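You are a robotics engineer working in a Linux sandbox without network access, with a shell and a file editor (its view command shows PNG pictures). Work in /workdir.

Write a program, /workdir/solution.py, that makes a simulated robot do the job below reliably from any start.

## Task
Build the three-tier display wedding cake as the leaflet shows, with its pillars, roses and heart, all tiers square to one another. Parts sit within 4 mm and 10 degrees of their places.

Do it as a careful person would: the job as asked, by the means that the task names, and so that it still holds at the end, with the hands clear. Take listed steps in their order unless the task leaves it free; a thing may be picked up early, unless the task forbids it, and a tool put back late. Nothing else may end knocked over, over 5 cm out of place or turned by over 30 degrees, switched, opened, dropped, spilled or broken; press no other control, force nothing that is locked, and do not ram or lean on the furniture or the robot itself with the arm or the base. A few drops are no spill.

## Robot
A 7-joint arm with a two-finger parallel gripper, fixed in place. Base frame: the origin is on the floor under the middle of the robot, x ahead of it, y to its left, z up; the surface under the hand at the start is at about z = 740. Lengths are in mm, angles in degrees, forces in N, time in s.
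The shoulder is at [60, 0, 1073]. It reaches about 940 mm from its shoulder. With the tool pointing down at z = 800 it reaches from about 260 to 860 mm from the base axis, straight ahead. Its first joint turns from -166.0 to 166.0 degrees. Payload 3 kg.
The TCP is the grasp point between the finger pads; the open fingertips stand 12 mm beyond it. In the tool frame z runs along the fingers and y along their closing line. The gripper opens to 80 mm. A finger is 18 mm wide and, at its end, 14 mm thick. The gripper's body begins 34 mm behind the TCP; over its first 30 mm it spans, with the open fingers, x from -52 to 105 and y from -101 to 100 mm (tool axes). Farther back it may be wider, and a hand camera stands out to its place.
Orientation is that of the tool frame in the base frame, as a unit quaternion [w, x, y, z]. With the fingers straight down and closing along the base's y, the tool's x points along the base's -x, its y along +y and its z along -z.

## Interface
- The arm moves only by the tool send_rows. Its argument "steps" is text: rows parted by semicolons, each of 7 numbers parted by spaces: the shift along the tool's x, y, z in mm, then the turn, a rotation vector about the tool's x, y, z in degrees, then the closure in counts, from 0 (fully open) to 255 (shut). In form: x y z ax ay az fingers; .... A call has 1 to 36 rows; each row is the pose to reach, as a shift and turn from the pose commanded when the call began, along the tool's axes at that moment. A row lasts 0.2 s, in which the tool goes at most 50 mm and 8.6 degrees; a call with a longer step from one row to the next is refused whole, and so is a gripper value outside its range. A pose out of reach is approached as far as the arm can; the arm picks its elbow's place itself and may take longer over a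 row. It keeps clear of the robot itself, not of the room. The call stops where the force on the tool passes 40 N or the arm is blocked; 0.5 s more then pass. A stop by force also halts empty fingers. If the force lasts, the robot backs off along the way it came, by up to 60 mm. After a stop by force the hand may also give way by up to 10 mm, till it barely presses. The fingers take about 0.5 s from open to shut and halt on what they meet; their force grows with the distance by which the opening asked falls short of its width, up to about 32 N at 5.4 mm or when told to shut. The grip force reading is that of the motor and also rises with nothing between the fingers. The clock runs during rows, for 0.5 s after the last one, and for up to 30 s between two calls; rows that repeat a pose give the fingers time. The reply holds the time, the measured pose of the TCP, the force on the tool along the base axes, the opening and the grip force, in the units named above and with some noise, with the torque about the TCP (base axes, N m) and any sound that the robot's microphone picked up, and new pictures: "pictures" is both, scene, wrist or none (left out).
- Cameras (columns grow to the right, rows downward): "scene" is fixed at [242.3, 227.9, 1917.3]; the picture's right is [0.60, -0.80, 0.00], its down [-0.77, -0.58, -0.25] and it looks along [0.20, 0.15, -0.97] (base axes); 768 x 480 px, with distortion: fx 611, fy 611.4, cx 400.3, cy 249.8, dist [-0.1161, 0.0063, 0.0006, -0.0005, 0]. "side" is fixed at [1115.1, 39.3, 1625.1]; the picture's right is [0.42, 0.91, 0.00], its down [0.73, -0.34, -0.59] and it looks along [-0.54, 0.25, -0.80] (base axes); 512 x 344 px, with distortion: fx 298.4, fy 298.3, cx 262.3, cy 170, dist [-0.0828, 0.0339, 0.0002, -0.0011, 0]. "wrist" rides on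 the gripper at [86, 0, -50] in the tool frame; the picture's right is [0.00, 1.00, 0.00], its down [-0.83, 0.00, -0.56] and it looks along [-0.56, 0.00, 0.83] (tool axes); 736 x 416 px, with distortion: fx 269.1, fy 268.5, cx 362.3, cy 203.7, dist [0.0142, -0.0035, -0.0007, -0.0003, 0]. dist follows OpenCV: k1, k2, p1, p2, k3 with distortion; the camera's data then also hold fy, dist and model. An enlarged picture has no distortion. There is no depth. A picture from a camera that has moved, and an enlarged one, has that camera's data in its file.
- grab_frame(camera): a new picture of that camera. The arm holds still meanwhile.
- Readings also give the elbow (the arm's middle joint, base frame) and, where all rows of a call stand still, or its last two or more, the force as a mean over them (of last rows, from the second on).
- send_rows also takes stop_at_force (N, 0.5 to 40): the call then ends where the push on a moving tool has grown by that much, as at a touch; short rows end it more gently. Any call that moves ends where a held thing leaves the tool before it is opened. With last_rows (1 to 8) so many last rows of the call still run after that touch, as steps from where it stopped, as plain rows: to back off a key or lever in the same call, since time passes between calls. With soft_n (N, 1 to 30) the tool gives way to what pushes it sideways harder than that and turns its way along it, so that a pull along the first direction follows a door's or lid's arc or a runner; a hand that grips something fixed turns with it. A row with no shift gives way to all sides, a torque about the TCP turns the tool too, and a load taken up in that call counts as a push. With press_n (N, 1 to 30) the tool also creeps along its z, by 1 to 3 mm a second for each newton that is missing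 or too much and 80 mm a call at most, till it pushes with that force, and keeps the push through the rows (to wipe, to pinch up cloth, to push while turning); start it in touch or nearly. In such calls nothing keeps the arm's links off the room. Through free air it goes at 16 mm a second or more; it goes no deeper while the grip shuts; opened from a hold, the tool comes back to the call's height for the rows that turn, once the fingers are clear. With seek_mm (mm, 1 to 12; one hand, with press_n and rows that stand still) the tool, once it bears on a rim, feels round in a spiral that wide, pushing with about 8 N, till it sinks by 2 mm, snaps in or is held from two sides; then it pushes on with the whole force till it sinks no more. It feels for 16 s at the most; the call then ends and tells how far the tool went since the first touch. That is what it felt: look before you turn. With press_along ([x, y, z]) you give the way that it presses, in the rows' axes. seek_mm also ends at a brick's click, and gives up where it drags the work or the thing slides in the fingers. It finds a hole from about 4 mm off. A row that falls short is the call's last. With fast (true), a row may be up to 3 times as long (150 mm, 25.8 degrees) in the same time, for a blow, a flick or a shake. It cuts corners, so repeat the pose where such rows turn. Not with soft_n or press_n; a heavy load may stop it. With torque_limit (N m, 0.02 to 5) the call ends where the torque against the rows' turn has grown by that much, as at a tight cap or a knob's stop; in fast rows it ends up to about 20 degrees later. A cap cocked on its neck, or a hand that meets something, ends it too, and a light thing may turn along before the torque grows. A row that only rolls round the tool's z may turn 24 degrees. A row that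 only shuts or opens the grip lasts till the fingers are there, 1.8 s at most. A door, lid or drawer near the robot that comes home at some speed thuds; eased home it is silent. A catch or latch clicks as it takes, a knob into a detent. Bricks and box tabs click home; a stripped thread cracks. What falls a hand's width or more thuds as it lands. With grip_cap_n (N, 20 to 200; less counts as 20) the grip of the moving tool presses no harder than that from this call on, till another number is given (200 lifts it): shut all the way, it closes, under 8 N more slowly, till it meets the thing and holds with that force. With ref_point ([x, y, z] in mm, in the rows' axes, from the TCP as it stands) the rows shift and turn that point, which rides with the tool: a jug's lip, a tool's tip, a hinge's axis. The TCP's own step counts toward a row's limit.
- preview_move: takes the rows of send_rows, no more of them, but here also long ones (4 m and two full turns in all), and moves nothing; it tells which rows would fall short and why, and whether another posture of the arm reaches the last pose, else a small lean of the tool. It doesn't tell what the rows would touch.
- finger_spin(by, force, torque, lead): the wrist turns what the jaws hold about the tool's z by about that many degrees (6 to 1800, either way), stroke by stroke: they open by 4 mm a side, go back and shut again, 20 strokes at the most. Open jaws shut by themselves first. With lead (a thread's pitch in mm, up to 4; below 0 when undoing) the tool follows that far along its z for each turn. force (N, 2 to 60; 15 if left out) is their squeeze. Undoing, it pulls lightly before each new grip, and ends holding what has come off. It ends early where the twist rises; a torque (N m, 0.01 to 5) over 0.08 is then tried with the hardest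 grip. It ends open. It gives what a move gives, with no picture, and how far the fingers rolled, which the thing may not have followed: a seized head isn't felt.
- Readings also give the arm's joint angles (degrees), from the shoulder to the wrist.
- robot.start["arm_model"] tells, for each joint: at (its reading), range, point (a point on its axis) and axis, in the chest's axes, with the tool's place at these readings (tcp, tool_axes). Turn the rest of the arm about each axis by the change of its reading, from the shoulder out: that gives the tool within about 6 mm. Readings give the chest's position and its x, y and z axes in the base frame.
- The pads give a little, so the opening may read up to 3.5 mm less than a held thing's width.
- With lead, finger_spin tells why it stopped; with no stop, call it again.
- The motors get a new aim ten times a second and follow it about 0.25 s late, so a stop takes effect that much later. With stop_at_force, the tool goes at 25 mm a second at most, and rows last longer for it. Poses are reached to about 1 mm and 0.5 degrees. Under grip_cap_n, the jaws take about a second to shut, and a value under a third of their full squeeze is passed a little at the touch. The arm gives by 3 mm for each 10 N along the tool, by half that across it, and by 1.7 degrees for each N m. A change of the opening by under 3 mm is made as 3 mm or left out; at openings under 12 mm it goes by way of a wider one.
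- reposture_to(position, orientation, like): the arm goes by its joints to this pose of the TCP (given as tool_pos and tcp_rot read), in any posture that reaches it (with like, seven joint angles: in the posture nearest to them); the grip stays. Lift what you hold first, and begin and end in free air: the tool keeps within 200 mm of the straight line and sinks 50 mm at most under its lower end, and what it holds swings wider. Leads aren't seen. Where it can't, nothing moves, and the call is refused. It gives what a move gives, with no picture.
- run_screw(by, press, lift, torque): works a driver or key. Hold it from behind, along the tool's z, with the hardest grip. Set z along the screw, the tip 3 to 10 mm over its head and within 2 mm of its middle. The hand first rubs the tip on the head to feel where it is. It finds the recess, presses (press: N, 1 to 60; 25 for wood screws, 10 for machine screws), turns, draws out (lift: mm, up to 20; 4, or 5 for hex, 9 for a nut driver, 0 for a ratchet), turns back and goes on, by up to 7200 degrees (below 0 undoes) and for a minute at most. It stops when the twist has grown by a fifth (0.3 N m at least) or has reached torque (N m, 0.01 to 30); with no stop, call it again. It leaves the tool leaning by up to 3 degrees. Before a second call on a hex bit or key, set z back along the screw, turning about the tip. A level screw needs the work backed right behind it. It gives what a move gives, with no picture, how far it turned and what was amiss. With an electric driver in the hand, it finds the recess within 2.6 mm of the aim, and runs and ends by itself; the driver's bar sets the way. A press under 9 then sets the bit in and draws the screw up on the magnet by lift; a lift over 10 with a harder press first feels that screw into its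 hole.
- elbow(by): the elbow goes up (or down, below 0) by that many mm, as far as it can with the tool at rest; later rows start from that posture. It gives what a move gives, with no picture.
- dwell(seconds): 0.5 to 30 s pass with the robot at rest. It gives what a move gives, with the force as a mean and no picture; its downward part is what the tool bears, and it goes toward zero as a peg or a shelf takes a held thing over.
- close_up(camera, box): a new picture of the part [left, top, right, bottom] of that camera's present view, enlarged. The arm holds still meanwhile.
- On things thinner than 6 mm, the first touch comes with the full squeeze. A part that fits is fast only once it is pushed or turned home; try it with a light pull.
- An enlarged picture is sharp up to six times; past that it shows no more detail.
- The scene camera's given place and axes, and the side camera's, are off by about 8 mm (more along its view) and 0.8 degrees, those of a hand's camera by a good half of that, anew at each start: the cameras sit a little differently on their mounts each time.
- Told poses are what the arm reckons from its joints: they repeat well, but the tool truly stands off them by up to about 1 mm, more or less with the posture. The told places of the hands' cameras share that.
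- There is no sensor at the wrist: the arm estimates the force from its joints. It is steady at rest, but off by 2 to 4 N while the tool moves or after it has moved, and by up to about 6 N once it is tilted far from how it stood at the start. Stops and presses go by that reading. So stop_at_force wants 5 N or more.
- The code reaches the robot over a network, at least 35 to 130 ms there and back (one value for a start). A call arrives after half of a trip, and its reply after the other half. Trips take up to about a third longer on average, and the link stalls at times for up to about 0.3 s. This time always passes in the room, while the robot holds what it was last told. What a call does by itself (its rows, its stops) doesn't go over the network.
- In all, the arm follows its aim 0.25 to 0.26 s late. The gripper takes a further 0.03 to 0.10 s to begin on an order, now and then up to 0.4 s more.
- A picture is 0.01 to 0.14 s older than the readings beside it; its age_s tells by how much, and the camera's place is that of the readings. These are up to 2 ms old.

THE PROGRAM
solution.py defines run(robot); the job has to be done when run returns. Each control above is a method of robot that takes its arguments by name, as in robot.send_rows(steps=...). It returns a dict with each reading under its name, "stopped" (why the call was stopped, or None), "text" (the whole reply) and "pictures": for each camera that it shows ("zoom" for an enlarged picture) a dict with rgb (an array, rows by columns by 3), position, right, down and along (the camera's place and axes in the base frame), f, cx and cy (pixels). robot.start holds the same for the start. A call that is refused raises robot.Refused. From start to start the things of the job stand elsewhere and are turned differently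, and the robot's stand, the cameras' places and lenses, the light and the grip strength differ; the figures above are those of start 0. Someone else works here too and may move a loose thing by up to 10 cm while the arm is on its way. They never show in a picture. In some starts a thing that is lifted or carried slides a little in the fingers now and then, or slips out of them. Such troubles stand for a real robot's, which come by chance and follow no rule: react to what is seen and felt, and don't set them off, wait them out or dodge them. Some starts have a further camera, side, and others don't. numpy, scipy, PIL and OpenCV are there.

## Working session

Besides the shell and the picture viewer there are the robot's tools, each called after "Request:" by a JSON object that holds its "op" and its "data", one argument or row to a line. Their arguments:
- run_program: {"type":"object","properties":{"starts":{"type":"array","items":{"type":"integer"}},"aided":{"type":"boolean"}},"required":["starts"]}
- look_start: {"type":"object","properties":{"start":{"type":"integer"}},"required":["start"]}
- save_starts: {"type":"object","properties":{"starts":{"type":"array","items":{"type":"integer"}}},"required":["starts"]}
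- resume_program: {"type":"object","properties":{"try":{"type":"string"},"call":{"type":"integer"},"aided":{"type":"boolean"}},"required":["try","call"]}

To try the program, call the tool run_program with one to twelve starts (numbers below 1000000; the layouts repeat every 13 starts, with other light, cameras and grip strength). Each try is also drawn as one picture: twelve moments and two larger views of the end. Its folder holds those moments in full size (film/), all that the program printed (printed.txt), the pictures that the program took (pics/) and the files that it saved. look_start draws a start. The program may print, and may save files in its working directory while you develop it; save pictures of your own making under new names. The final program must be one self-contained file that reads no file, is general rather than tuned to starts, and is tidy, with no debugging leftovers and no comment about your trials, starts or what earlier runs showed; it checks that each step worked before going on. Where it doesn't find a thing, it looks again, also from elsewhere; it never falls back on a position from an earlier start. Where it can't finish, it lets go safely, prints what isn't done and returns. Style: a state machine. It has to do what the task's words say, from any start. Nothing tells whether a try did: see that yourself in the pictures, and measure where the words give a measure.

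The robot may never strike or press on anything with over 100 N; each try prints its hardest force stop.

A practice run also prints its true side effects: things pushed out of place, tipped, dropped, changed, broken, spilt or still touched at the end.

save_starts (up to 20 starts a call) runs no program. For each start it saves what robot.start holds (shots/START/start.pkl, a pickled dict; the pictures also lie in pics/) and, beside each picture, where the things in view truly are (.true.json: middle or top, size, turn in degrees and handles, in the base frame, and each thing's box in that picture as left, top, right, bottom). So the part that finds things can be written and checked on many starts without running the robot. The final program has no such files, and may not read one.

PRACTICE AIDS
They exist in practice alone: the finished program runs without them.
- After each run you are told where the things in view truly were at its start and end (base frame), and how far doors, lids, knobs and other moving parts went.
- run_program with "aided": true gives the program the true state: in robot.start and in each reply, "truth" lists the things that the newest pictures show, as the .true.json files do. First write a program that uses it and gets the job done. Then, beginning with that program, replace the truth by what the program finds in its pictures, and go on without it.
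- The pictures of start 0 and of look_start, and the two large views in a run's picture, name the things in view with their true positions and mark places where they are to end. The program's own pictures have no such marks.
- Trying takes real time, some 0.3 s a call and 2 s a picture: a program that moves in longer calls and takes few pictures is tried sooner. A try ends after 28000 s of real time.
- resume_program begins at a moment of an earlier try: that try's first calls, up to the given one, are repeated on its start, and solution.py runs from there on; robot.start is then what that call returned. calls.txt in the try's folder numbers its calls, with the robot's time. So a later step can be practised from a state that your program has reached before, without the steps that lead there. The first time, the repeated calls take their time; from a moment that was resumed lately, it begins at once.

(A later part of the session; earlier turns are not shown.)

```bash
cd /workdir && sed -n 348,372p src/a_geom.py; sed -n 1,62p src/b_vision.py; cat src/c_arm.py
```

```text
PALM = Kind("palm", [box((-20, 20), (-101, 101), (-50, -34), corner=8), disc(None, 160, -145, -120),
                     box((-31, 31), (-101, 101), (-110, -50), corner=15), box((-52, -28), (-18, 18), (-78, -38)),
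                     box((80, 106), (-14, 14), (-75, -43)), box((30, 85), (-12, 12), (-95, -60))])


def clearances(poses, skin, things, most):
    """For each pose, how far a skin (given in its frame) stays from the things, up to most."""
    poses = np.asarray(poses)
    rotations, places = poses[:, :3, :3].transpose(0, 2, 1), poses[:, None, :3, 3]
    middles = skin.mean(1)
    radii, cloud = length(skin - middles[:, None]).max(1), middles @ rotations + places
    low, high = cloud.min(1) - radii.max(), cloud.max(1) + radii.max()
    result = np.full(len(poses), float(most))
    for thing in things:
        for solid in thing.kind.body:
            corners = transform(thing.pose, solid.corners)
            close = np.flatnonzero(((high > corners.min(0) - most) & (low < corners.max(0) + most)).all(1) & (result > -5))
            if len(close):
                back = inverse(thing.pose)
                gaps = solid.distance(transform(back, cloud[close].reshape(-1, 3))).reshape(len(close), -1)
                pose, bunch = np.nonzero(gaps - radii < result[close, None])
                points = transform(back, skin[bunch] @ rotations[close[pose]] + places[close[pose]])
                np.minimum.at(result, close[pose], solid.distance(points.reshape(-1, 3)).reshape(-1, BUNCH).min(1))
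    return result


# ------------------------------------------------------------------------------ vision

# How each colour stands out from its surroundings in (brightness, redness, blueness).
CONTRAST = {"dark": (-1, 0, 0), "white": (0.6, 0, 1.5), "pink": (0, 1, 1.5), "red": (0, 1, 0.5),
            "green": (0, -2, -0.5), "gold": (0, 0, -1.5), "teal": (0, -2, 0), "brown": (0, 5, 0),
            "wood": (0, 0.5, -1.5)}
# Each colour's (redness, blueness), less that of the table.
TINT = {"wood": (0, 0), "brown": (0.16, -0.08), "teal": (-0.36, 0.14), "white": (-0.12, 0.16), "pink": (0.35, 0.3),
        "red": (0.95, 0.4), "green": (-0.32, -0.24), "gold": (0.12, -0.55)}
# How far petals and leaves stray from their model.
ROUGHNESS = {"pink": 1.0, "red": 1.3, "green": 2.0}


def likeness(tints, colour):
    """From -1 to 1: how much nearer the tints are to this colour than to any other."""
    gaps = {name: length(tints - np.float32(tint)) for name, tint in TINT.items()}
    own = gaps.pop(colour)
    return np.clip((np.min(list(gaps.values()), 0) - own) / 0.1, -1, 1)


def hidden_from(eye, points, things, skip=None):
    """Which points have one of the things between them and the eye."""
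    ways, reach = unit(eye - points), length(eye - points)
    blocked = np.zeros(len(points), bool)
    for thing in things:
        start, way = transform(inverse(thing.pose), points), ways @ thing.pose[:3, :3]
        for solid in thing.kind.body:
            run = np.clip(((solid.middle - start) * way).sum(1), 0, reach)
            near = np.flatnonzero(~blocked & (length(start + way * run[:, None] - solid.middle) < solid.radius))
            if solid is not skip and len(near):
                run = np.maximum(run[near] - solid.radius, 1.5)
                for _ in range(12):
                    gap = solid.distance(start[near] + way[near] * run[:, None])
                    blocked[near] |= gap < 0
                    run = np.minimum(run + np.maximum(gap, 1.5), reach[near])
    return blocked


class View:
    """A picture with its camera's pose.  The hand lists the fingers and what they hold."""

    def __init__(self, picture, hand=()):
        self.told = shift(*picture["position"])
        axes = np.array([picture["right"], picture["down"], picture["along"]]).T
        self.told[:3, :3] = Rotation.from_matrix(axes).as_matrix()
        self.pose, self.hand = self.told, hand
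        self.focal = np.array([picture["f"], picture.get("fy", picture["f"])])
        self.centre = np.array([picture["cx"], picture["cy"]])
        self.lens = picture.get("dist")
        self.rgb = np.asarray(picture["rgb"])
        self.size = np.array(self.rgb.shape[1::-1])
        smooth = cv2.GaussianBlur(self.rgb.astype(np.float32), (0, 0), 0.7) + 12
        self.features = np.dstack([smooth.mean(2), np.log(smooth[..., 0] / smooth[..., 1]),
                                   np.log(smooth[..., 2] / smooth[..., 1])])

    @property
    def eye(self):
        return self.pose[:3, 3]

    def project(self, points, pose=None):


# --------------------------------------------------------------------------------- arm

GRIP_FORCE = 20


class Trouble(Exception):
    """A move or a check did not go as planned."""


def hand_pose(state):
    """The tool's pose from its position, its lean about the base's x and y, and its yaw."""
    return shift(*state[:3]) @ turn(*state[3:5]) @ turn(z=state[5]) @ DOWNWARD


def hand_state(pose):
    lean = swing(-UP, pose[:3, 2])
    return np.r_[pose[:3, 3], rotation_vector(lean)[:2], bearing((inverse(lean) @ pose @ DOWNWARD)[:3, 0])]


def lean_of(pose):
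    return 180 - tilt(pose)


class Arm:
    """The robot's readings, kinematics and moves."""

    # Balls that cover the forearm: how far back from the wrist, how far to its side, and the radius.
    FOREARM = np.array([(0, 0, 60), (0, 80, 58), (65, 95, 42), (130, 85, 44), (190, 45, 56), (260, 0, 64), (340, 0, 85)])

    def __init__(self, robot):
        self.robot, start = robot, robot.start
        model, chest = start["arm_model"], shift(*start["chest position"])
        chest[:3, :3] = np.array(start["chest axes"]).T
        self.zero, self.limits = np.array(model["at"]), np.array(model["range"])
        self.points, self.axes = transform(chest, model["point"]), unit(np.array(model["axis"]) @ chest[:3, :3].T)
        self.tool = shift(*model["tcp"])
        self.tool[:3, :3] = Rotation.from_matrix(np.array(model["tool_axes"]).T).as_matrix()
        self.tool = chest @ self.tool
        self.closure = 0
        self.read(start)

    def read(self, reply):
        w, x, y, z = reply["tcp_rot"]
        self.pose = shift(*reply["tool_pos"])
        self.pose[:3, :3] = Rotation.from_quat([x, y, z, w]).as_matrix()
        self.joints, self.opening = np.array(reply["joint angles"]), reply["gripper_width"]
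        self.force = np.array(reply["ft_force"])

    def frames(self, joints):
        """The tool's pose, and a point and the direction of each joint's axis."""
        pose, points, axes = np.eye(4), [], []
        for point, axis, angle in zip(self.points, self.axes, joints - self.zero):
            points.append(transform(pose, point))
            axes.append(pose[:3, :3] @ axis)
            step = turn(*axis * angle)
            step[:3, 3] = point - step[:3, :3] @ point
            pose = pose @ step
        return pose @ self.tool, np.array(points), np.array(axes)

    def solve(self, joints, goal, rounds, margin, raise_elbow=0.0):
        """The joints at the goal, reached by least motion; None if out of reach or near a limit."""
        for _ in range(rounds):
            pose, points, axes = self.frames(joints)
            error = np.r_[(goal - pose)[:3, 3] / 300, cv2.Rodrigues(goal[:3, :3] @ pose[:3, :3].T)[0][:, 0]]
            if length(error) < 0.003:
                free = np.minimum(joints - self.limits[:, 0], self.limits[:, 1] - joints)
                return joints if free.min() > margin and joints[3] > 22 + margin else None
            slopes = np.vstack([np.cross(axes, pose[:3, 3] - points).T / 300, axes.T])
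            undo = slopes.T @ np.linalg.inv(slopes @ slopes.T + 1e-4 * np.eye(6))
            wish = -raise_elbow * joints[2] * np.eye(7)[2]
            step = np.degrees(undo @ error) + wish - undo @ slopes @ wish
            joints = joints + step * min(1, 20 / abs(step).max())
        return None

    def posture(self, goal):
        """The joints at the goal with the elbow up, or None."""
        heading, (low, high) = bearing(goal[:3, 3]), self.limits[6]
        roll = (heading - hand_state(goal)[5] - (low + high) / 2 + 180) % 360 + (low + high) / 2 - 180
        return self.solve(np.array([heading, 10, 0, 115, 0, 55, roll]), goal, 20, 14, 1.0)

    def link_clearances(self, postures, things):
        """For each posture, how far the wrist, the forearm and the elbow stay from the things."""
        centres = []
        for joints in postures:
            pose, points, axes = self.frames(joints)
            centres += [*transform(pose, [(0, 0, -200), (0, 0, -245)]),
                        *points[5] + self.FOREARM[:, :2] @ [-axes[4], axes[5]]]
        gaps = np.min([thing.distance(np.array(centres)) for thing in things], 0)
        return (gaps.reshape(len(postures), -1) - [62, 58, *self.FOREARM[:, 2]]).min(1)

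    @staticmethod
    def detours(start, end, middle_of_table):
        """Corners for the way between two states of the hand: first low and plain ones, then any."""
        yield []
        top = max(start[2], end[2])
        for height in top + np.array([0, 35, 75, 130, 200]):
            first, last = np.r_[start[:2], height, start[3:]], np.r_[end[:2], height, end[3:]]
            middle = (first[:3] + last[:3]) / 2
            inner = np.r_[unit(unit(middle[:2]) + unit(middle_of_table[:2])) * 500, height]
            for via in ([], [np.r_[middle, start[3:]]], [np.r_[middle, end[3:]]],
                        [np.r_[inner, 0, 0, start[5]], np.r_[inner, 0, 0, end[5]]]):
                yield [first, *via, last]
        draw = np.random.default_rng(0).uniform
        for extra in range(60):
            height = top + draw(0, 60 + 4 * extra)
            first, last = (np.r_[state[:2], draw(state[2], min(height, state[2] + 200)), state[3:]] for state in (start, end))
            yield [first, *(np.r_[unit(state[:2]) * draw(430, max(430, length(state[:2]))), height,
                                  state[3:5] * draw(), state[5]] for state in (start, end)), last]

    def route(self, goal, things, skin):
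        """Legs of closely spaced poses that lead to the goal clear of the things; or None."""
        start, end = hand_state(self.pose), hand_state(goal)
        goal_joints = self.posture(goal)
        if goal_joints is None:
            return None
        rolled = (goal_joints - self.joints) @ [1, 0, 0, 0, 0, 0, -1]
        end[5] += 360 * round((start[5] + rolled - end[5]) / 360)
        ends = clearances([self.pose, goal], skin, things, 15) - 1.5
        for detour in self.detours(start, end, things[0].middle):
            corners = [start, *detour, end]
            legs = [np.linspace(a, b, 3 * int(np.ceil(max(length((b - a)[:3]) / 39, (length((b - a)[3:5])
                    + abs(b - a)[5]) / 7.8, 1e-3))) + 1)[1:] for a, b in zip(corners, corners[1:])
                    if abs(b - a).max() > 0 or not detour]
            states = np.vstack([start, *legs])
            run = np.cumsum(length(np.diff(states, axis=0) * [1, 1, 0, 2, 2, 2]))
            wanted = np.minimum(np.minimum(ends[0] + 0.1 * run, ends[1] + 0.1 * (run[-1] - run)), 14)
            poses = [hand_pose(state) for state in states[1:]]
            if (clearances(poses, skin, things, 15) >= wanted).all() and self.can_follow(poses[2::3], goal_joints, things):
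                return [[hand_pose(state) for state in leg[2::3]] for leg in legs]
        return None

    def can_follow(self, poses, goal_joints, things):
        """Whether the arm gets through the poses with its links clear and its wrist not turned over."""
        postures = [self.joints]
        for pose in poses:
            postures.append(self.solve(postures[-1], pose, 6, 3))
            if postures[-1] is None:
                return False
        gaps = self.link_clearances(postures, things)
        return gaps.min() >= min(12, gaps[0] - 3) and abs(postures[-1] - goal_joints)[4] < 80

    def follow(self, poses, **options):
        """Goes through the poses, a row each.  False if the robot stopped on the way."""
        for first in range(0, len(poses), 36):
            steps = [inverse(self.pose) @ pose for pose in poses[first:first + 36]]
            rows = [" ".join(f"{value:.2f}" for value in (*step[:3, 3], *rotation_vector(step))) + f" {self.closure}"
                    for step in steps]
            reply = self.robot.send_rows(steps=";".join(rows), **options)
            self.read(reply)
            if reply["stopped"]:
                return False
        return True

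    def glide(self, goal, step=25.0, rest=1, **options):
        """Goes straight to the goal, in rows of that many mm."""
        way, spin = (goal - self.pose)[:3, 3], rotation_vector(goal @ inverse(self.pose))
        count = int(max(length(way) / step, length(spin) / min(step, 7))) + 1
        shares = np.minimum(np.arange(1, count + rest + 1) / count, 1)
        return self.follow([placed(turn(*spin * share) @ self.pose, self.pose[:3, 3] + way * share)
                            for share in shares], **options)

    def rise(self, height, step=25.0, **options):
        return self.glide(shift(z=height) @ self.pose, step, **options)

    def settle(self, goal):
        """Corrects the pose till the tool stands at the goal."""
        for _ in range(4):
            miss = inverse(self.pose) @ goal
            if length(miss[:3, 3]) < 0.35 and length(rotation_vector(miss)) < 0.3:
                break
            if not self.glide(goal, 8):
                raise Trouble("the arm was stopped")

    def seek(self):
        """Presses down, feeling round for a hole."""
        self.follow([self.pose] * 3, press_n=10, seek_mm=6, press_along=(-UP @ self.pose[:3, :3]).round(3).tolist())

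    def unwind(self, things, skin):
        """Rises into free air and takes the usual posture there."""
        for _ in range(6):
            joints = self.posture(hand_pose(hand_state(self.pose) * (1, 1, 1, 0, 0, 1)))
            if joints is None or abs(joints - self.joints).max() < 30:
                return
            postures = np.linspace(self.joints, joints, 20)
            poses = [self.frames(posture)[0] for posture in postures]
            if min(*clearances(poses, skin, things, 70), *self.link_clearances(postures, things)) >= 70:
                x, y, z, w = Rotation.from_matrix(poses[-1][:3, :3]).as_quat().tolist()
                self.read(self.robot.reposture_to(position=poses[-1][:3, 3].tolist(), orientation=[w, x, y, z],
                                                  like=joints.tolist()))
                return
            self.rise(45, 8, stop_at_force=15)

    def travel(self, goal, things, skin):
        """Goes to the goal round the things.  False if there is no way."""
        usual = self.posture(self.pose)
        if abs(self.joints[2]) > 15 and usual is not None and self.link_clearances([usual], things)[0] > 20:
            self.read(self.robot.elbow(by=200))
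        legs = self.route(goal, things, skin)
        if legs is None:
            self.unwind(things, skin)
            legs = self.route(goal, things, skin)
        if legs and not self.follow([pose for leg in legs for pose in leg + leg[-1:]] + [goal]):
            raise Trouble("the arm was stopped on its way")
        return legs is not None

    def open_to(self, width):
        self.closure = int(np.clip(round(255 * (1 - width / 80)), 0, 255))
        self.follow([self.pose] * 4, grip_cap_n=GRIP_FORCE)
```

```bash
cd /workdir && cat src/d_bench.py
```

```text
# ---------------------------------------------------------------------- the workbench

TABLE_HEIGHT = 740
REACH = 980

# How far a fit may stray in x, y, z and in the turns about them.
STANDING = (4, 4, 0.02, 0.005, 0.005, 3)
SEATED = (2, 2, 0.7, 0.7, 0.7, 3)
RESTING = (4, 4, 3, 1, 1, 3)
LOOSE = (3, 3, 3, 6, 6, 6)
IN_PLACE = (1, 1, 0.3, 0.1, 0.1, 0.5)
CAKE_HOLES = np.array([(x, y, 74.0) for x, y in corners_at(69) + sides_at(72)])
OVERVIEWS = [(-170, 0), (-100, 60), (-250, -60), (60, 0)]   # depth on the table, and the hand's yaw


def nearest_quarter(pose, reference):
    """Of the four poses that a square thing looks alike in, the one nearest to the reference."""
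    return min((pose @ turn(z=yaw) for yaw in QUARTERS), key=lambda p: angle_between(p[:3, 0], reference[:3, 0]))


def lying(kind, rest):
    """A part's pose about its middle when it is tipped toward x by that angle."""
    return turn(y=rest) @ turn(z=90 * (kind is HEART)) @ shift(*-kind.middle)


class Bench:
    """What is known of the table and the things on it, and the looking that keeps it true."""

    def __init__(self, robot, arm):
        self.robot, self.arm = robot, arm
        self.wide = View(robot.start["pictures"]["wrist"])
        self.mount = inverse(arm.pose) @ self.wide.told     # the camera in the tool frame
        self.mount_error, self.offset = np.eye(4), np.zeros(3)
        self.things, self.seats, self.table_tint = [], [], None
        self.load = None                                    # the held thing, with its pose in the tool frame
        self.mishaps = []                                   # poses of the tool that have not worked

    @property
    def calibrated(self):
        return self.table_tint is not None

    @property
    def held(self):
        return Thing(self.load.kind, self.arm.pose @ self.load.pose)

    @property
    def hand_skin(self):
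        load = [transform(self.load.pose, self.load.kind.skin)] if self.load else []
        return np.vstack([PALM.skin, fingers(round(self.arm.opening)).skin, *load])

    def all(self, kind):
        return [thing for thing in self.things if thing.kind is kind]

    def one(self, kind):
        return self.all(kind)[0]

    def without(self, *things):
        return [thing for thing in self.things if thing not in things]

    def free_seats(self, kind):
        """The empty seats for a kind; those on the cake count once their holder is built in."""
        return [seat for seat in self.seats if seat.kind is kind and all(t.seat is not seat for t in self.things)
                and (seat.holder.seat or not seat.holder.kind.grips)]

    def cake_before(self, kind):
        """The parts that will stand on the cake when a kind's turn comes."""
        things = self.all(BOTTOM_TIER)
        for part, holder, points in takewhile(lambda step: step[0] is not kind, STEPS):
            base = next(thing for thing in things if thing.kind is holder)
            things += [Thing(part, base.pose @ shift(*point)) for point in points]
        return things[1:]

    def move(self, thing, pose):
        """Notes a thing's new pose; what is seated on it goes along."""
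        for other in self.things:
            if other.seat and other.seat.holder is thing:
                self.move(other, pose @ inverse(thing.pose) @ other.pose)
        thing.pose = pose

    def seat_of(self, thing):
        """The seat that the thing is home in, if any."""
        for seat in [thing.seat] * bool(thing.seat) + self.free_seats(thing.kind):
            miss = inverse(seat.pose) @ thing.pose
            rough = any(colour in ROUGHNESS for colour in thing.kind.colours)
            askew = seat.on_cake and thing.kind.square and abs((bearing(miss[:3, 0]) + 45) % 90 - 45) > 5
            if length(miss[:3, 3]) < (2.6 + 0.7 * rough if seat.on_cake else 4.5) and tilt(miss) < 5 + 5 * rough and not askew:
                return seat
        return None

    def surface(self, cell, things):
        """A grid over the table, laid on top of the things."""
        grid = level_grid(self.one(TABLE).pose, TABLE_SIZE, cell)
        for thing in things:
            for solid in thing.kind.body if thing.kind not in (TABLE, WALLS) else []:
                corners = transform(thing.pose, solid.corners)
                mask = np.zeros(grid.shape[:2], np.uint8)
                cells = (transform(inverse(self.one(TABLE).pose), corners)[:, :2] + np.array(TABLE_SIZE) / 2) / cell
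                cv2.fillConvexPoly(mask, cv2.convexHull(np.int32(np.round(cells))), 1)
                grid[..., 2] = np.maximum(grid[..., 2], mask * corners[:, 2].max())
        return grid

    # ---- taking pictures

    def corrected(self, view):
        view.pose = shift(*-self.offset) @ view.told @ self.mount_error
        return view

    def picture(self, points=None):
        """A picture from the hand, enlarged on the points if any are given."""
        hand = [Thing(fingers(round(self.arm.opening)), self.arm.pose)] + ([self.held] if self.load else [])
        if points is not None:
            pixels = self.wide.project(points, self.arm.pose @ self.mount @ self.mount_error)
            size = self.wide.size
            half = np.clip((np.ptp(pixels, axis=0) / size).max(), 1 / 6, 1) * size / 2
            middle = np.clip((pixels.min(0) + pixels.max(0)) / 2, half, size - half)
            if half[0] < 0.45 * size[0]:
                frame = [int(round(value)) for value in (*(middle - half), *(middle + half))]
                return self.corrected(View(self.robot.close_up(camera="wrist", box=frame)["pictures"]["zoom"], hand))
        return self.corrected(View(self.robot.grab_frame(camera="wrist")["pictures"]["wrist"], hand))

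    def close_up(self, thing, spare=10):
        """A picture enlarged on the thing and that many mm round it."""
        return self.picture((thing.corners[::5, None] + lattice(spare, spare)).reshape(-1, 3))

    def look_round(self, thing):
        """Close pictures of a thing from several sides."""
        views = []
        for yaw, slant in ((0, 30), (-60, 0), (60, 0)):
            if self.face(thing.middle, 160 + 0.7 * thing.kind.radius, yaw, slant, [thing], views):
                views.append(self.close_up(thing, 25))
        return views

    def travel(self, goal):
        return self.arm.travel(goal, self.things, self.hand_skin)

    def face(self, target, distance, yaw=0, slant=25, ignore=(), taken=()):
        """Points the camera at the target, as near to the yaw (from straight out) and the slant as
        reach, room and a clear sight allow, and from another side than the views taken.  False if it can't."""
        options = []
        for option_yaw, option_slant, extra in product(range(-90, 181, 30), (-15, 0, 15, 30), (0, 70, 160)):
            pose = turn(z=bearing(target) + option_yaw) @ DOWNWARD @ turn(y=option_slant)
            camera = pose @ self.mount
            eye = target - camera[:3, 2] * (distance + extra)
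            alike = sum(angle_between(eye - target, view.eye - target) < 22 for view in taken)
            options.append((abs(option_yaw - yaw) / 45 + abs(option_slant - slant) / 15 + extra / 50 + 4 * alike,
                            placed(pose, eye - camera[:3, 3]), eye))
        gaps = clearances([option[1] for option in options], self.hand_skin, self.things, 30)
        options = sorted((option for option, gap in zip(options, gaps) if gap > 25), key=FIRST)
        probes, best = target + np.vstack([np.eye(3), -np.eye(3)[:2]]) * 10, []
        for cost, pose, eye in options:
            if len(best) == 3 and cost >= best[-1][0]:
                break
            joints = self.arm.posture(pose)
            if joints is not None and self.arm.link_clearances([joints], self.things)[0] > 30:
                cost += 8 * hidden_from(eye, probes, self.without(*ignore)).mean() + max(50 - joints[3], 20 - joints[5], 0) / 10
                best = sorted([*best, (cost, pose)], key=FIRST)[:3]
        return any(self.travel(pose) for _, pose in best)

    # ---- the first survey

    def find_table(self):
        for camera in ("scene", "side", "scene"):
            if camera in self.robot.start["pictures"]:
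                view = View(self.robot.grab_frame(camera=camera)["pictures"][camera])
                area = shift(*self.arm.pose[:2, 3], TABLE_HEIGHT)
                found = find_level(TABLE, [view], area, (2400, 2400), 8, np.arange(0, 180, 1.5))
                pose, share = best_fit(TABLE, found, [view], [], (20, 20, 1, 0.05, 0.05, 2), (25, 15, 8))
                if share > 0.5:
                    pose = pose if pose[:3, 1] @ pose[:3, 3] > 0 else pose @ turn(z=180)
                    self.things = [Thing(TABLE, pose), Thing(WALLS, pose)]
                    return
        raise Trouble("the table was not found")

    def take_overviews(self, depth, yaw):
        views = []
        spots = [transform(self.one(TABLE).pose, (x, depth, 0)) for x in (-340, 0, 340)]
        for spot in sorted(spots, key=lambda spot: length(spot - min(spots[::2], key=lambda end: length(
                end - self.arm.pose[:3, 3])))):
            if self.face(spot, 430, yaw, 20, self.things):
                views.append(self.picture())
        return views

    def calibrate(self, cake):
        """Finds how the camera truly sits on the hand, from the bottom tier seen from many sides."""
        views, poses = [], []
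        for yaw, slant, distance in ((0, 30, 230), (-75, 15, 230), (0, -15, 260), (75, 15, 210), (150, 0, 240)):
            self.face(transform(cake.pose, (0, 0, 74)), distance, yaw, slant, [cake])
            self.arm.follow([self.arm.pose] * 2)
            views.append(self.picture(transform(cake.pose, CAKE_HOLES * (1.6, 1.6, 1))))
            poses.append(self.arm.pose)
        system = np.vstack([np.hstack([pose[:3, :3], np.eye(3)]) for pose in poses])
        solution = np.linalg.lstsq(system, np.concatenate([view.told[:3, 3] - pose[:3, 3]
                                                           for view, pose in zip(views, poses)]), rcond=None)[0]
        self.mount, self.offset = placed(self.mount, solution[:3]), solution[3:]
        miss = [self.adjust_camera(cake, views, rough) for rough in (True, False, False)][-1]
        if miss > 0.8:
            raise Trouble("the camera could not be calibrated")
        for thing in (self.one(TABLE), self.one(WALLS)):
            thing.pose = placed(thing.pose, np.r_[thing.pose[:2, 3], cake.pose[2, 3]])

    def adjust_camera(self, cake, views, rough):
        """Finds the cake in each view, and then the cake's pose and the camera's error that suit all.
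        Gives the usual miss that is left."""
        seen, start = [], cake.pose
        for view in map(self.corrected, views):
            pose = max((find_level(cake.kind, [view], start @ shift(z=height), (300, 300), 1.5, range(-6, 7, 2))[0]
                        for height in range(-18, 19, 6)), key=FIRST)[1] if rough else start
            pose, share = fit(Thing(cake.kind, pose), [view], [], (6, 6, 10, 2, 2, 2),
                              (6, 4, 2, 1) if rough else (1.5, 0.8))
            if share > 0.4:
                seen.append((view, view.project(transform(pose, CAKE_HOLES))))
        if len(seen) < 3:
            raise Trouble("the bottom tier was not seen well enough")

        def unpack(values):
            return start @ shift(*values[:3]) @ turn(z=values[3]), shift(*values[4:7]) @ turn(*values[7:])

        def misses(values):
            pose, error = unpack(values)
            points = transform(pose, CAKE_HOLES)
            return np.concatenate([((view.project(points, shift(*-self.offset) @ view.told @ error) - pixels)
                                    / view.pixels_per_mm(points)[:, None]).ravel() for view, pixels in seen])

        bounds = np.array([60, 60, 40, 10, 25, 25, 25, 3, 3, 3])
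        result = least_squares(misses, np.zeros(10), bounds=(-bounds, bounds), loss="soft_l1", f_scale=0.3)
        cake.pose, self.mount_error = unpack(result.x)
        return np.median(abs(result.fun))

    def start_survey(self):
        """Finds the table and the bottom tier and calibrates the camera.  Gives the overviews."""
        self.mount_error = np.eye(4)
        self.find_table()
        for depth, yaw in OVERVIEWS:
            views = self.take_overviews(depth, yaw)
            score, pose = find_level(BOTTOM_TIER, views, self.one(TABLE).pose, TABLE_SIZE, 3, range(-45, 45, 3))[0]
            if score > 0.3:
                break
        else:
            raise Trouble("the bottom tier was not found")
        self.things.append(Thing(BOTTOM_TIER, pose))
        self.calibrate(self.things[-1])
        views = [self.corrected(view) for view in views] + self.take_overviews(*OVERVIEWS[1])
        pose, _ = fit(self.one(TABLE), views, [], (15, 15, 0.01, 0.001, 0.001, 2), (20, 12, 6))
        self.one(TABLE).pose = self.one(WALLS).pose = pose
        grid = level_grid(pose, np.array(TABLE_SIZE) - 60, 10)
        self.table_tint = np.median(np.vstack([image[counts] for image, counts in
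                                               (view.flatten(grid) for view in views)]), 0)[1:]
        return views

    # ---- finding things

    def sight(self, thing, views, spread, reaches=(3, 1.5, 0.8)):
        """Fits a thing near its pose.  Gives whether it is there (None if it doesn't show) and its pose."""
        others = self.without(thing)
        pose, share = fit(thing, views, others, spread, reaches)
        if np.isnan(share):
            return None, pose
        if share > 0.42 and thing.kind.colours not in ((), ("white",)):
            return bool(match(thing.kind, views, others, self.table_tint, [pose], np.zeros((1, 3)))[0, 0] > 0.2), pose
        return share > 0.42, pose

    def confirm(self, thing, views, spread, reaches=(3, 1.5, 0.8)):
        """As sight, but notes the pose of a thing that is there."""
        there, pose = self.sight(thing, views, spread, reaches)
        if there:
            self.move(thing, pose)
        return there

    def find_large(self, kind, views):
        """Looks for a thing that stands level on the table, or for a part on the mat or something higher."""
        table, known, others = self.one(TABLE).pose, self.all(kind), self.without(*self.all(kind))
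        turns = np.arange(-60, 60, 2) if kind is LEAFLET else np.arange(-45, 45, 3)
        for heights in ((8, 0), (74, 32)) if kind.grips else ((0,),):
            found = [one for height in heights
                     for one in find_level(kind, views, table @ shift(z=height), (1200, 720), 2.5, turns)]
            pose, share = best_fit(kind, found, views, others, RESTING if kind.grips else STANDING, (6, 3, 1.5))
            if share > 0.4:
                if known:
                    self.move(known[0], nearest_quarter(pose, known[0].pose) if kind.square else pose)
                else:
                    self.things.append(Thing(kind, pose))
                return True
        return False

    def read_rack(self, rack, views):
        """Measures the rack by the pillars in it, which also tell which way round it stands."""
        fits = [fit(Thing(PILLAR_CAPS, rack.pose @ turn(z=yaw)), views, [], STANDING, (6, 3, 1.5)) for yaw in QUARTERS]
        rack.pose, share = max(fits, key=lambda found: np.nan_to_num(found[1]))
        if not share > 0.45:
            self.things.remove(rack)
            raise Trouble("the pillars were not seen in the rack")
        self.seats += [Seat(kind, rack, point) for kind, point in RACK_HOLES]

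    def find_seated(self, kind, views):
        for seat in self.free_seats(kind):
            for yaw in range(0, 180, 20) if kind.square else [0]:
                thing = Thing(kind, seat.pose @ turn(z=yaw), seat)
                if self.confirm(thing, views, SEATED[:5] + (8,)) and self.seat_of(thing) is seat:
                    self.things.append(thing)
                    break

    def spots(self, kind, views):
        """Points within reach where a small part's colours show and no known thing accounts for them, best first."""
        cell, best, heights, table = 4, 0, 0, self.one(TABLE).pose
        ground = self.surface(cell, [thing for thing in self.things if not thing.kind.colours])
        alike = [thing for thing in self.things if any(solid.colour in kind.colours for solid in thing.kind.solids)]
        for height in (10, 25, 42):
            grid, total, count = ground + np.float32(UP * height), 0, 0.4
            for view in views:
                image, counts = view.flatten(grid, self.things)
                behind = view.eye + (grid - view.eye) * (view.eye[2] - table[2, 3]) / (view.eye[2] - grid[..., 2:])
                counts &= (abs(transform(inverse(table), behind)[..., :2]) < np.array(TABLE_SIZE) / 2 - 8).all(-1)
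                counts &= view.sample(view.project(grid), view.heights(alike)) == 0
                like = np.max([likeness(image[..., 1:] - self.table_tint, colour) for colour in kind.colours], 0)
                total = total + cv2.GaussianBlur(np.float32(counts & (like > 0.2)), (0, 0), 1.7)
                count = count + cv2.GaussianBlur(np.float32(counts), (0, 0), 1.7)
            heights = np.where(total / count > best, height, heights)
            best = np.maximum(best, total / count)
        best[length(ground[..., :2]) > REACH] = 0
        if kind is HEART:
            board = abs(ground[..., 2] - self.one(BOTTOM_TIER).pose[2, 3] - 10) < 1
            best[cv2.dilate(np.uint8(board), np.ones((5, 5))) > 0] *= 0.4
        return [ground[peak] + UP * heights[peak] for score, peak in peaks(best, ground, 28, 8) if score > 0.22]

    def lay_flat(self, thing, views):
        """Corrects the pose of a heart that lies on its face: it has only one way to do so."""
        if thing.kind is HEART and abs(tilt(thing.pose) - HEART.rests[0]) < 7 and abs(thing.pose[2, 0]) < 0.2:
            pose = shift(*thing.middle) @ turn(z=bearing(thing.pose[:3, 2])) @ lying(HEART, HEART.rests[0])
            low = transform(pose, HEART.corners)[:, 2].min()
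            gap = min(other.distance(np.r_[thing.middle[:2], low][None])[0] for other in self.without(thing))
            if gap < 3:
                thing.pose = fit(Thing(HEART, shift(z=-gap) @ pose), views, self.without(thing), STANDING)[0]

    def inspect(self, kind, spot):
        """Looks closely at a spot for a small part, and notes the part if it is there."""
        thing = Thing(kind, shift(*spot - kind.middle))
        views = self.look_round(thing)
        if len(views) < 2:
            return None
        thing.pose, score, share = find_loose(kind, views, self.things, self.table_tint, spot)
        if score < 0.35 or share < 0.6 or any(length(other.middle - thing.middle) < 15
                                              for other in self.things if other.kind.colours):
            return None
        self.lay_flat(thing, views)
        thing.seat = self.seat_of(thing)
        self.things.append(thing)
        return thing

    def locate(self, thing):
        """Measures a thing from several sides.  If it isn't about where it was, it is forgotten."""
        views = self.look_round(thing)
        if not (thing.kind.colours and views):
            there = self.confirm(thing, views, RESTING, (6, 3, 1.5, 0.8))
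        else:
            there, pose = self.sight(thing, views, LOOSE)
            if not there or fit(Thing(thing.kind, pose), views, self.without(thing), LOOSE, (0.8,))[1] < 0.75:
                found, score, share = find_loose(thing.kind, views, self.without(thing), self.table_tint, thing.middle)
                if score > 0.35 and share > 0.6:
                    there, pose = True, found
            thing.pose = pose
            self.lay_flat(thing, views)
        if there:
            thing.seat = self.seat_of(thing)
        else:
            self.things.remove(thing)
        return bool(there)

    def sight_seat(self, seat, views):
        """The pose of a seat as it shows from the arm's present posture."""
        holder = seat.holder
        if not seat.on_cake:
            holder = Thing(Kind("hole", holes(2 * seat.kind.solids[0].rim.max() + 0.6, [(0, 0)], 0)), seat.pose)
        pose, share = fit(holder, views, self.without(seat.holder), (0.7, 0.7, 0.5, 0.1, 0.1, 0.3))
        if share < 0.2 and seat.kind.colours:
            raise Trouble(f"the {seat.holder.kind.name} has moved")
        return pose @ inverse(holder.pose) @ seat.pose if share > 0.5 else seat.pose

    def check_large(self, views):
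        """Checks the large things in the views, and looks for those that are not where they were."""
        for kind in LARGE:
            known = self.all(kind)
            if known and (known[0].seat or self.sight(known[0], views, IN_PLACE)[0] is not False):
                continue
            if not (self.load and self.load.kind is kind or self.find_large(kind, views)) and kind.grips:
                self.things = self.without(*known)
        for kind, holder, points in STEPS:
            for thing in self.all(holder):
                if not any(seat.kind is kind and seat.holder is thing for seat in self.seats):
                    self.seats = [seat for seat in self.seats if seat.kind is not kind or not seat.on_cake]
                    self.seats += [Seat(kind, thing, point) for point in points]

    def check_small(self, views, steps):
        """Checks the small parts of these steps, and looks for those that are missing."""
        if not self.all(RACK):
            raise Trouble("the rack was not found")
        views = views + self.look_round(self.one(RACK))
        if all(seat.on_cake for seat in self.seats):
            self.read_rack(self.one(RACK), views)
        small = [(kind, len(points)) for kind, _, points in steps if kind.colours]
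        for kind, count in small:
            self.things = self.without(*[thing for thing in self.all(kind)
                                         if not thing.built_in and self.sight(thing, views, SEATED)[0] is False])
            if len(self.all(kind)) < count:
                self.find_seated(kind, views)
        for kind, count in small:
            for spot in self.spots(kind, views)[:count + 3] if len(self.all(kind)) < count else []:
                if len(self.all(kind)) < count and all(thing.distance(spot[None])[0] > 5 for thing in self.all(kind)):
                    self.inspect(kind, spot)
```

```bash
cd /workdir && cat src/e_plan.py
```

```text
# ---------------------------------------------------------------------------- planning

SPARE_OPENING = 11      # how much wider than the part the fingers come and go
DRAG = 30               # how far a part is dragged that can't be grasped where it lies
HOVER = 55              # height over the grasp for the last look


@dataclass
class Choice:
    """A pose of the tool with what it costs; for setting down, also the part's pose and its seat."""
    cost: float
    tool: np.ndarray
    grip: Grip = None
    part: np.ndarray = None
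    seat: Seat = None
    rest: tuple = None      # off a seat: the free spot, and the yaw and tilt that the part comes to rest with
    floor: float = None     # and that spot's height
    drag: np.ndarray = None  # instead of a grasp: how far the fingertips drag the part


def level_roll(pose):
    """The pose of a round part, rolled about its axis till its y is level."""
    return pose @ turn(z=-np.degrees(np.arctan2(-pose[2, 1], pose[2, 0])) if tilt(pose) % 180 > 0.01 else 0)


def alike(pose, other):
    difference = inverse(pose) @ other
    return length(difference[:3, 3]) < 12 and length(rotation_vector(difference)) < 20


class Planner:
    """Chooses how to take a part and where to put it.  A part that can't go straight to the cake
    goes by way of a hole in the rack, or is laid down where it can be taken better."""

    def __init__(self, bench, thing, margin=1.3, to_come=()):
        self.bench, self.arm, self.kind, self.margin = bench, bench.arm, thing.kind, margin
        self.others = [*bench.without(thing), *to_come]
        self.seats = bench.free_seats(thing.kind) + [thing.seat] * bool(thing.seat)
        self.placings, self.outlooks = {}, {}

    def rank(self, choices, grip, own=()):
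        """Those choices that leave the hand room, by their cost with that of crowding and leaning."""
        choices = [choice for choice in choices if lean_of(choice.tool) < self.kind.most_lean]
        if not choices:
            return []
        tools = np.array([choice.tool for choice in choices])
        tips = clearances(tools, fingers(round(grip.width + SPARE_OPENING)).skin, self.others, 4)
        palm, free = np.zeros(len(choices)), tips > self.margin
        if free.any():
            palm[free] = clearances(tools[free], PALM.skin, [*self.others, *own], 14)
        ranked = []
        for choice, tip_gap, palm_gap in zip(choices, tips, palm):
            if palm_gap > self.margin:
                twist = angle_between(-choice.tool[:2, 0], choice.tool[:2, 3])
                choice.cost += 4 / tip_gap - 1 + 0.7 * (14 / palm_gap - 1) + lean_of(choice.tool) / 45 + twist / 250
                choice.cost += 2 * sum(alike(choice.tool, pose) for pose in self.bench.mishaps)
                ranked.append(choice)
        return sorted(ranked, key=lambda choice: choice.cost)

    def strain(self, tool):
        """What it costs the arm to get there straight down from the hover; infinite if it can't."""
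        postures = [self.arm.posture(shift(z=height) @ tool) for height in (0, HOVER)]
        if (any(joints is None for joints in postures) or self.arm.link_clearances(postures, self.others).min() < 15
                or clearances([shift(z=height) @ tool for height in (15, 30, HOVER)], PALM.skin, self.others, 2).min() < 1):
            return np.inf
        return max(15 - postures[0][5], 0) / 20 + max(45 - postures[0][3], 0) / 20

    def picks(self, pose):
        """The ways to grasp the part where it is, best first."""
        pose, ranked = pose if self.kind.square else level_roll(pose), []
        for grip in self.kind.grips:
            choices = []
            for roll in grip.rolls:
                straight = pose @ shift(*grip.point) @ turn(x=90 * grip.by_ends) @ turn(z=roll) @ DOWNWARD
                if grip.by_ends and abs(straight[2, 1]) < 0.34:
                    straight = placed(swing(straight[:3, 1], straight[:3, 1] * (1, 1, 0)) @ straight, straight[:3, 3])
                for slant in np.arange(-180, 180, 5) if abs(straight[2, 1]) < 0.34 else []:
                    tool = straight @ turn(y=slant)
                    for rise in (0, 3, 6, 7.5, 9, 11) if abs(slant) <= grip.most_slant and tool[2, 2] < -0.5 else []:
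                        if rise <= grip.most_rise and abs(rise * tool[2, 0]) < 8.1 and abs(rise * tool[2, 2]) < 9.1:
                            cost = rise / 7 + 4 * abs(tool[2, 1]) + grip.cost
                            choices.append(Choice(cost, shift(z=rise) @ tool, grip, pose))
            ranked += self.rank(choices, grip, [Thing(self.kind, pose)])
        return sorted(ranked, key=lambda choice: choice.cost)

    def seatings(self, hold, grip, rack):
        """The ways to put the part, held so, into a seat."""
        choices = []
        slant = np.degrees(np.arctan2(hold[0, 2], -hold[2, 2]))
        for seat in self.seats if angle_between(hold[:3, 2], -UP) < self.kind.most_lean else []:
            if seat.on_cake or rack:
                for yaw in QUARTERS if self.kind.square else range(0, 360, 15):
                    part = seat.pose @ turn(z=yaw)
                    if self.kind is HEART and abs(part[:3, 1] @ self.bench.one(TABLE).pose[:3, 1]) < 0.7:
                        continue
                    cost = abs(slant - grip.best_slant) / 30 + (0 if seat.on_cake else 5)
                    choices.append(Choice(cost, part @ inverse(hold), grip, part, seat))
        return self.rank(choices, grip)

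    @cached_property
    def free_spots(self):
        """Level places off the cake with room for the part, the handiest first."""
        grid = self.bench.surface(10, self.others)
        kernel = cv2.getStructuringElement(cv2.MORPH_ELLIPSE, (2 * int(self.kind.radius / 10 + 1.5) + 1,) * 2)
        level = cv2.morphologyEx(np.pad(grid[..., 2], 1), cv2.MORPH_GRADIENT, kernel)[1:-1, 1:-1] < 1.5
        level &= grid[..., 2] < self.bench.one(TABLE).pose[2, 3] + 9
        room = cv2.distanceTransform(np.pad(np.uint8(level), 1), cv2.DIST_L2, 3)[1:-1, 1:-1]
        points, room = grid[level], room[level]
        spots = []
        for point in points[np.argsort(abs(length(points[:, :2]) - 560) - 40 * np.minimum(room, 5))]:
            if len(spots) < 8 and all(length(point - spot) > 70 for spot in spots):
                spots.append(point)
        return spots

    def resting(self, index, yaw, rest, lean=0.0):
        """The part's pose on a free spot, leaning that much from how it comes to rest."""
        pose = turn(z=yaw) @ lying(self.kind, rest + lean)
        return shift(*self.free_spots[index] - UP * transform(pose, self.kind.corners)[:, 2].min()) @ pose

    def layings(self, hold, grip, rests):
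        """The ways to lay the part, held so, on a free spot; each with how it comes to rest."""
        choices = []
        for index, rest, yaw in product(range(len(self.free_spots)), rests, range(0, 360, 30)):
            for lean in (0, 8, -8, 16) if 0 < rest < 180 else (0,):
                part = self.resting(index, yaw, rest, lean)
                if self.kind.square:
                    parts = [part, part @ turn(z=180)]
                else:
                    down = transform(inverse(placed(part, 0)), -UP)
                    parts = [part @ turn(z=bearing(down) - bearing(hold[2, :3])) if rest < 180 else part]
                choices += [Choice(abs(lean) / 6 + index / 8, part @ inverse(hold), grip, part, None,
                                   (index, yaw * (rest < 180), rest), self.free_spots[index][2]) for part in parts]
        return self.rank(choices, grip)

    def placing(self, hold, grip, layings, rack=True):
        """The best way to put down the part, held so, that gets it into a seat after so many
        layings; or None."""
        if not self.kind.square:
            hold = hold @ turn(z=bearing(hold[2, :3] if grip.by_ends else hold[1, :3]))
        key = (grip, layings, rack, *np.round(hold[:3].ravel() * np.tile([25, 25, 25, 0.7], 3)))
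        if key not in self.placings:
            found = []
            for choice in self.layings(hold, grip, self.kind.rests[:layings]) if layings else self.seatings(hold, grip, rack):
                if len(found) > 3 or any(other.cost <= choice.cost for other in found):
                    break
                if self.outlook(choice, layings) < np.inf:
                    choice.cost += self.outlook(choice, layings) / 2 + self.strain(choice.tool)
                    found += [choice] * bool(choice.cost < np.inf)
            self.placings[key] = min(found, key=lambda choice: choice.cost, default=None)
        return self.placings[key]

    def outlook(self, choice, layings):
        """What it costs to go on from where the choice leaves the part."""
        if layings and (choice.rest, layings) not in self.outlooks:
            self.outlooks[choice.rest, layings] = self.search(self.resting(*choice.rest), layings - 1)[0]
        return self.outlooks[choice.rest, layings] if layings else 0

    def search(self, pose, layings, rack=True):
        """The cost of the best grasp of the part at this pose, and that grasp."""
        found, holds = [], set()
        for pick in self.picks(pose):
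            if len(found) > (2 if layings else 20) or any(cost <= pick.cost for cost, _ in found):
                break
            hold = inverse(pick.tool) @ pick.part
            key = (pick.grip, *np.round(hold[:3, 2] * 25), *np.round(hold[:3, 3] * 0.7))
            if key in holds or not (layings or angle_between(hold[:3, 2], -UP) < self.kind.most_lean):
                continue
            strain = self.strain(pick.tool)
            if strain < np.inf:
                holds.add(key)
                placing = self.placing(hold, pick.grip, layings, rack)
                if placing:
                    found.append((pick.cost + strain + placing.cost, pick))
        return min(found, key=FIRST, default=(np.inf, None))

    def any_pick(self, thing):
        """The handiest grasp, wherever the part can go from there; or None."""
        return next((pick for pick in self.picks(thing.pose) if self.strain(pick.tool) < np.inf), None)

    def best_pick(self, thing):
        """The grasp that gets the part to the cake with the fewest layings; or None."""
        for layings in range(len(self.kind.rests) + 1):
            pick = self.search(thing.pose, layings, thing.seat is None and tilt(thing.pose) > 20)[1]
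            if pick:
                return pick
        return self.any_pick(thing)

    def best_drag(self, thing):
        """A way to press on the part's top and drag it toward more room; or None."""
        corners, table, grip = thing.corners, self.bench.one(TABLE).pose, Grip((0, 0, 0), 0)
        top = corners[corners[:, 2] > corners[:, 2].max() - 0.5].mean(0)
        walls = [other for other in self.others if other.corners[:, 2].max() > corners[:, 2].min() + 5]
        ways = np.array([turn(z=yaw)[:3, 0] for yaw in range(0, 360, 20)])
        ends = thing.middle + DRAG * ways
        rooms = np.minimum(np.min([wall.distance(ends) for wall in walls], 0),
                           (np.array(TABLE_SIZE) / 2 - abs(transform(inverse(table), ends)[:, :2])).min(1))
        choices = []
        for way, room, end in zip(ways, rooms, ends):
            cost = max(length(end[:2]) - 750, 0) / 8 - min(room, 70) / 5
            for yaw, lean in product(range(0, 360, 45), (0, 20)):
                tool = turn(*np.cross(UP, way) * lean) @ turn(z=bearing(way) + yaw) @ DOWNWARD @ shift(z=-12)
                choices.append(Choice(cost, shift(*top) @ tool, grip, thing.pose, drag=DRAG * way))
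        return next((choice for choice in self.rank(choices, grip) if self.strain(choice.tool) < np.inf
                     and self.rank([Choice(0, shift(*choice.drag) @ choice.tool)], grip)), None)

    def best_placing(self, hold, grip, aside):
        """Where to put the held part, or None.  With aside at 1 it stays off the cake, at 2 also off the rack."""
        seats = self.seats
        self.seats = [seat for seat in seats if aside < (1 if seat.on_cake else 2)]
        placing, self.seats, self.placings = self.placing(hold, grip, 0), seats, {}
        for layings in range(1, len(self.kind.rests) + 1):
            placing = placing or self.placing(hold, grip, layings)
        return placing or next((choice for rest in (*self.kind.rests, 0) for choice in self.layings(hold, grip, [rest])
                                if self.strain(choice.tool) < np.inf), None)
```

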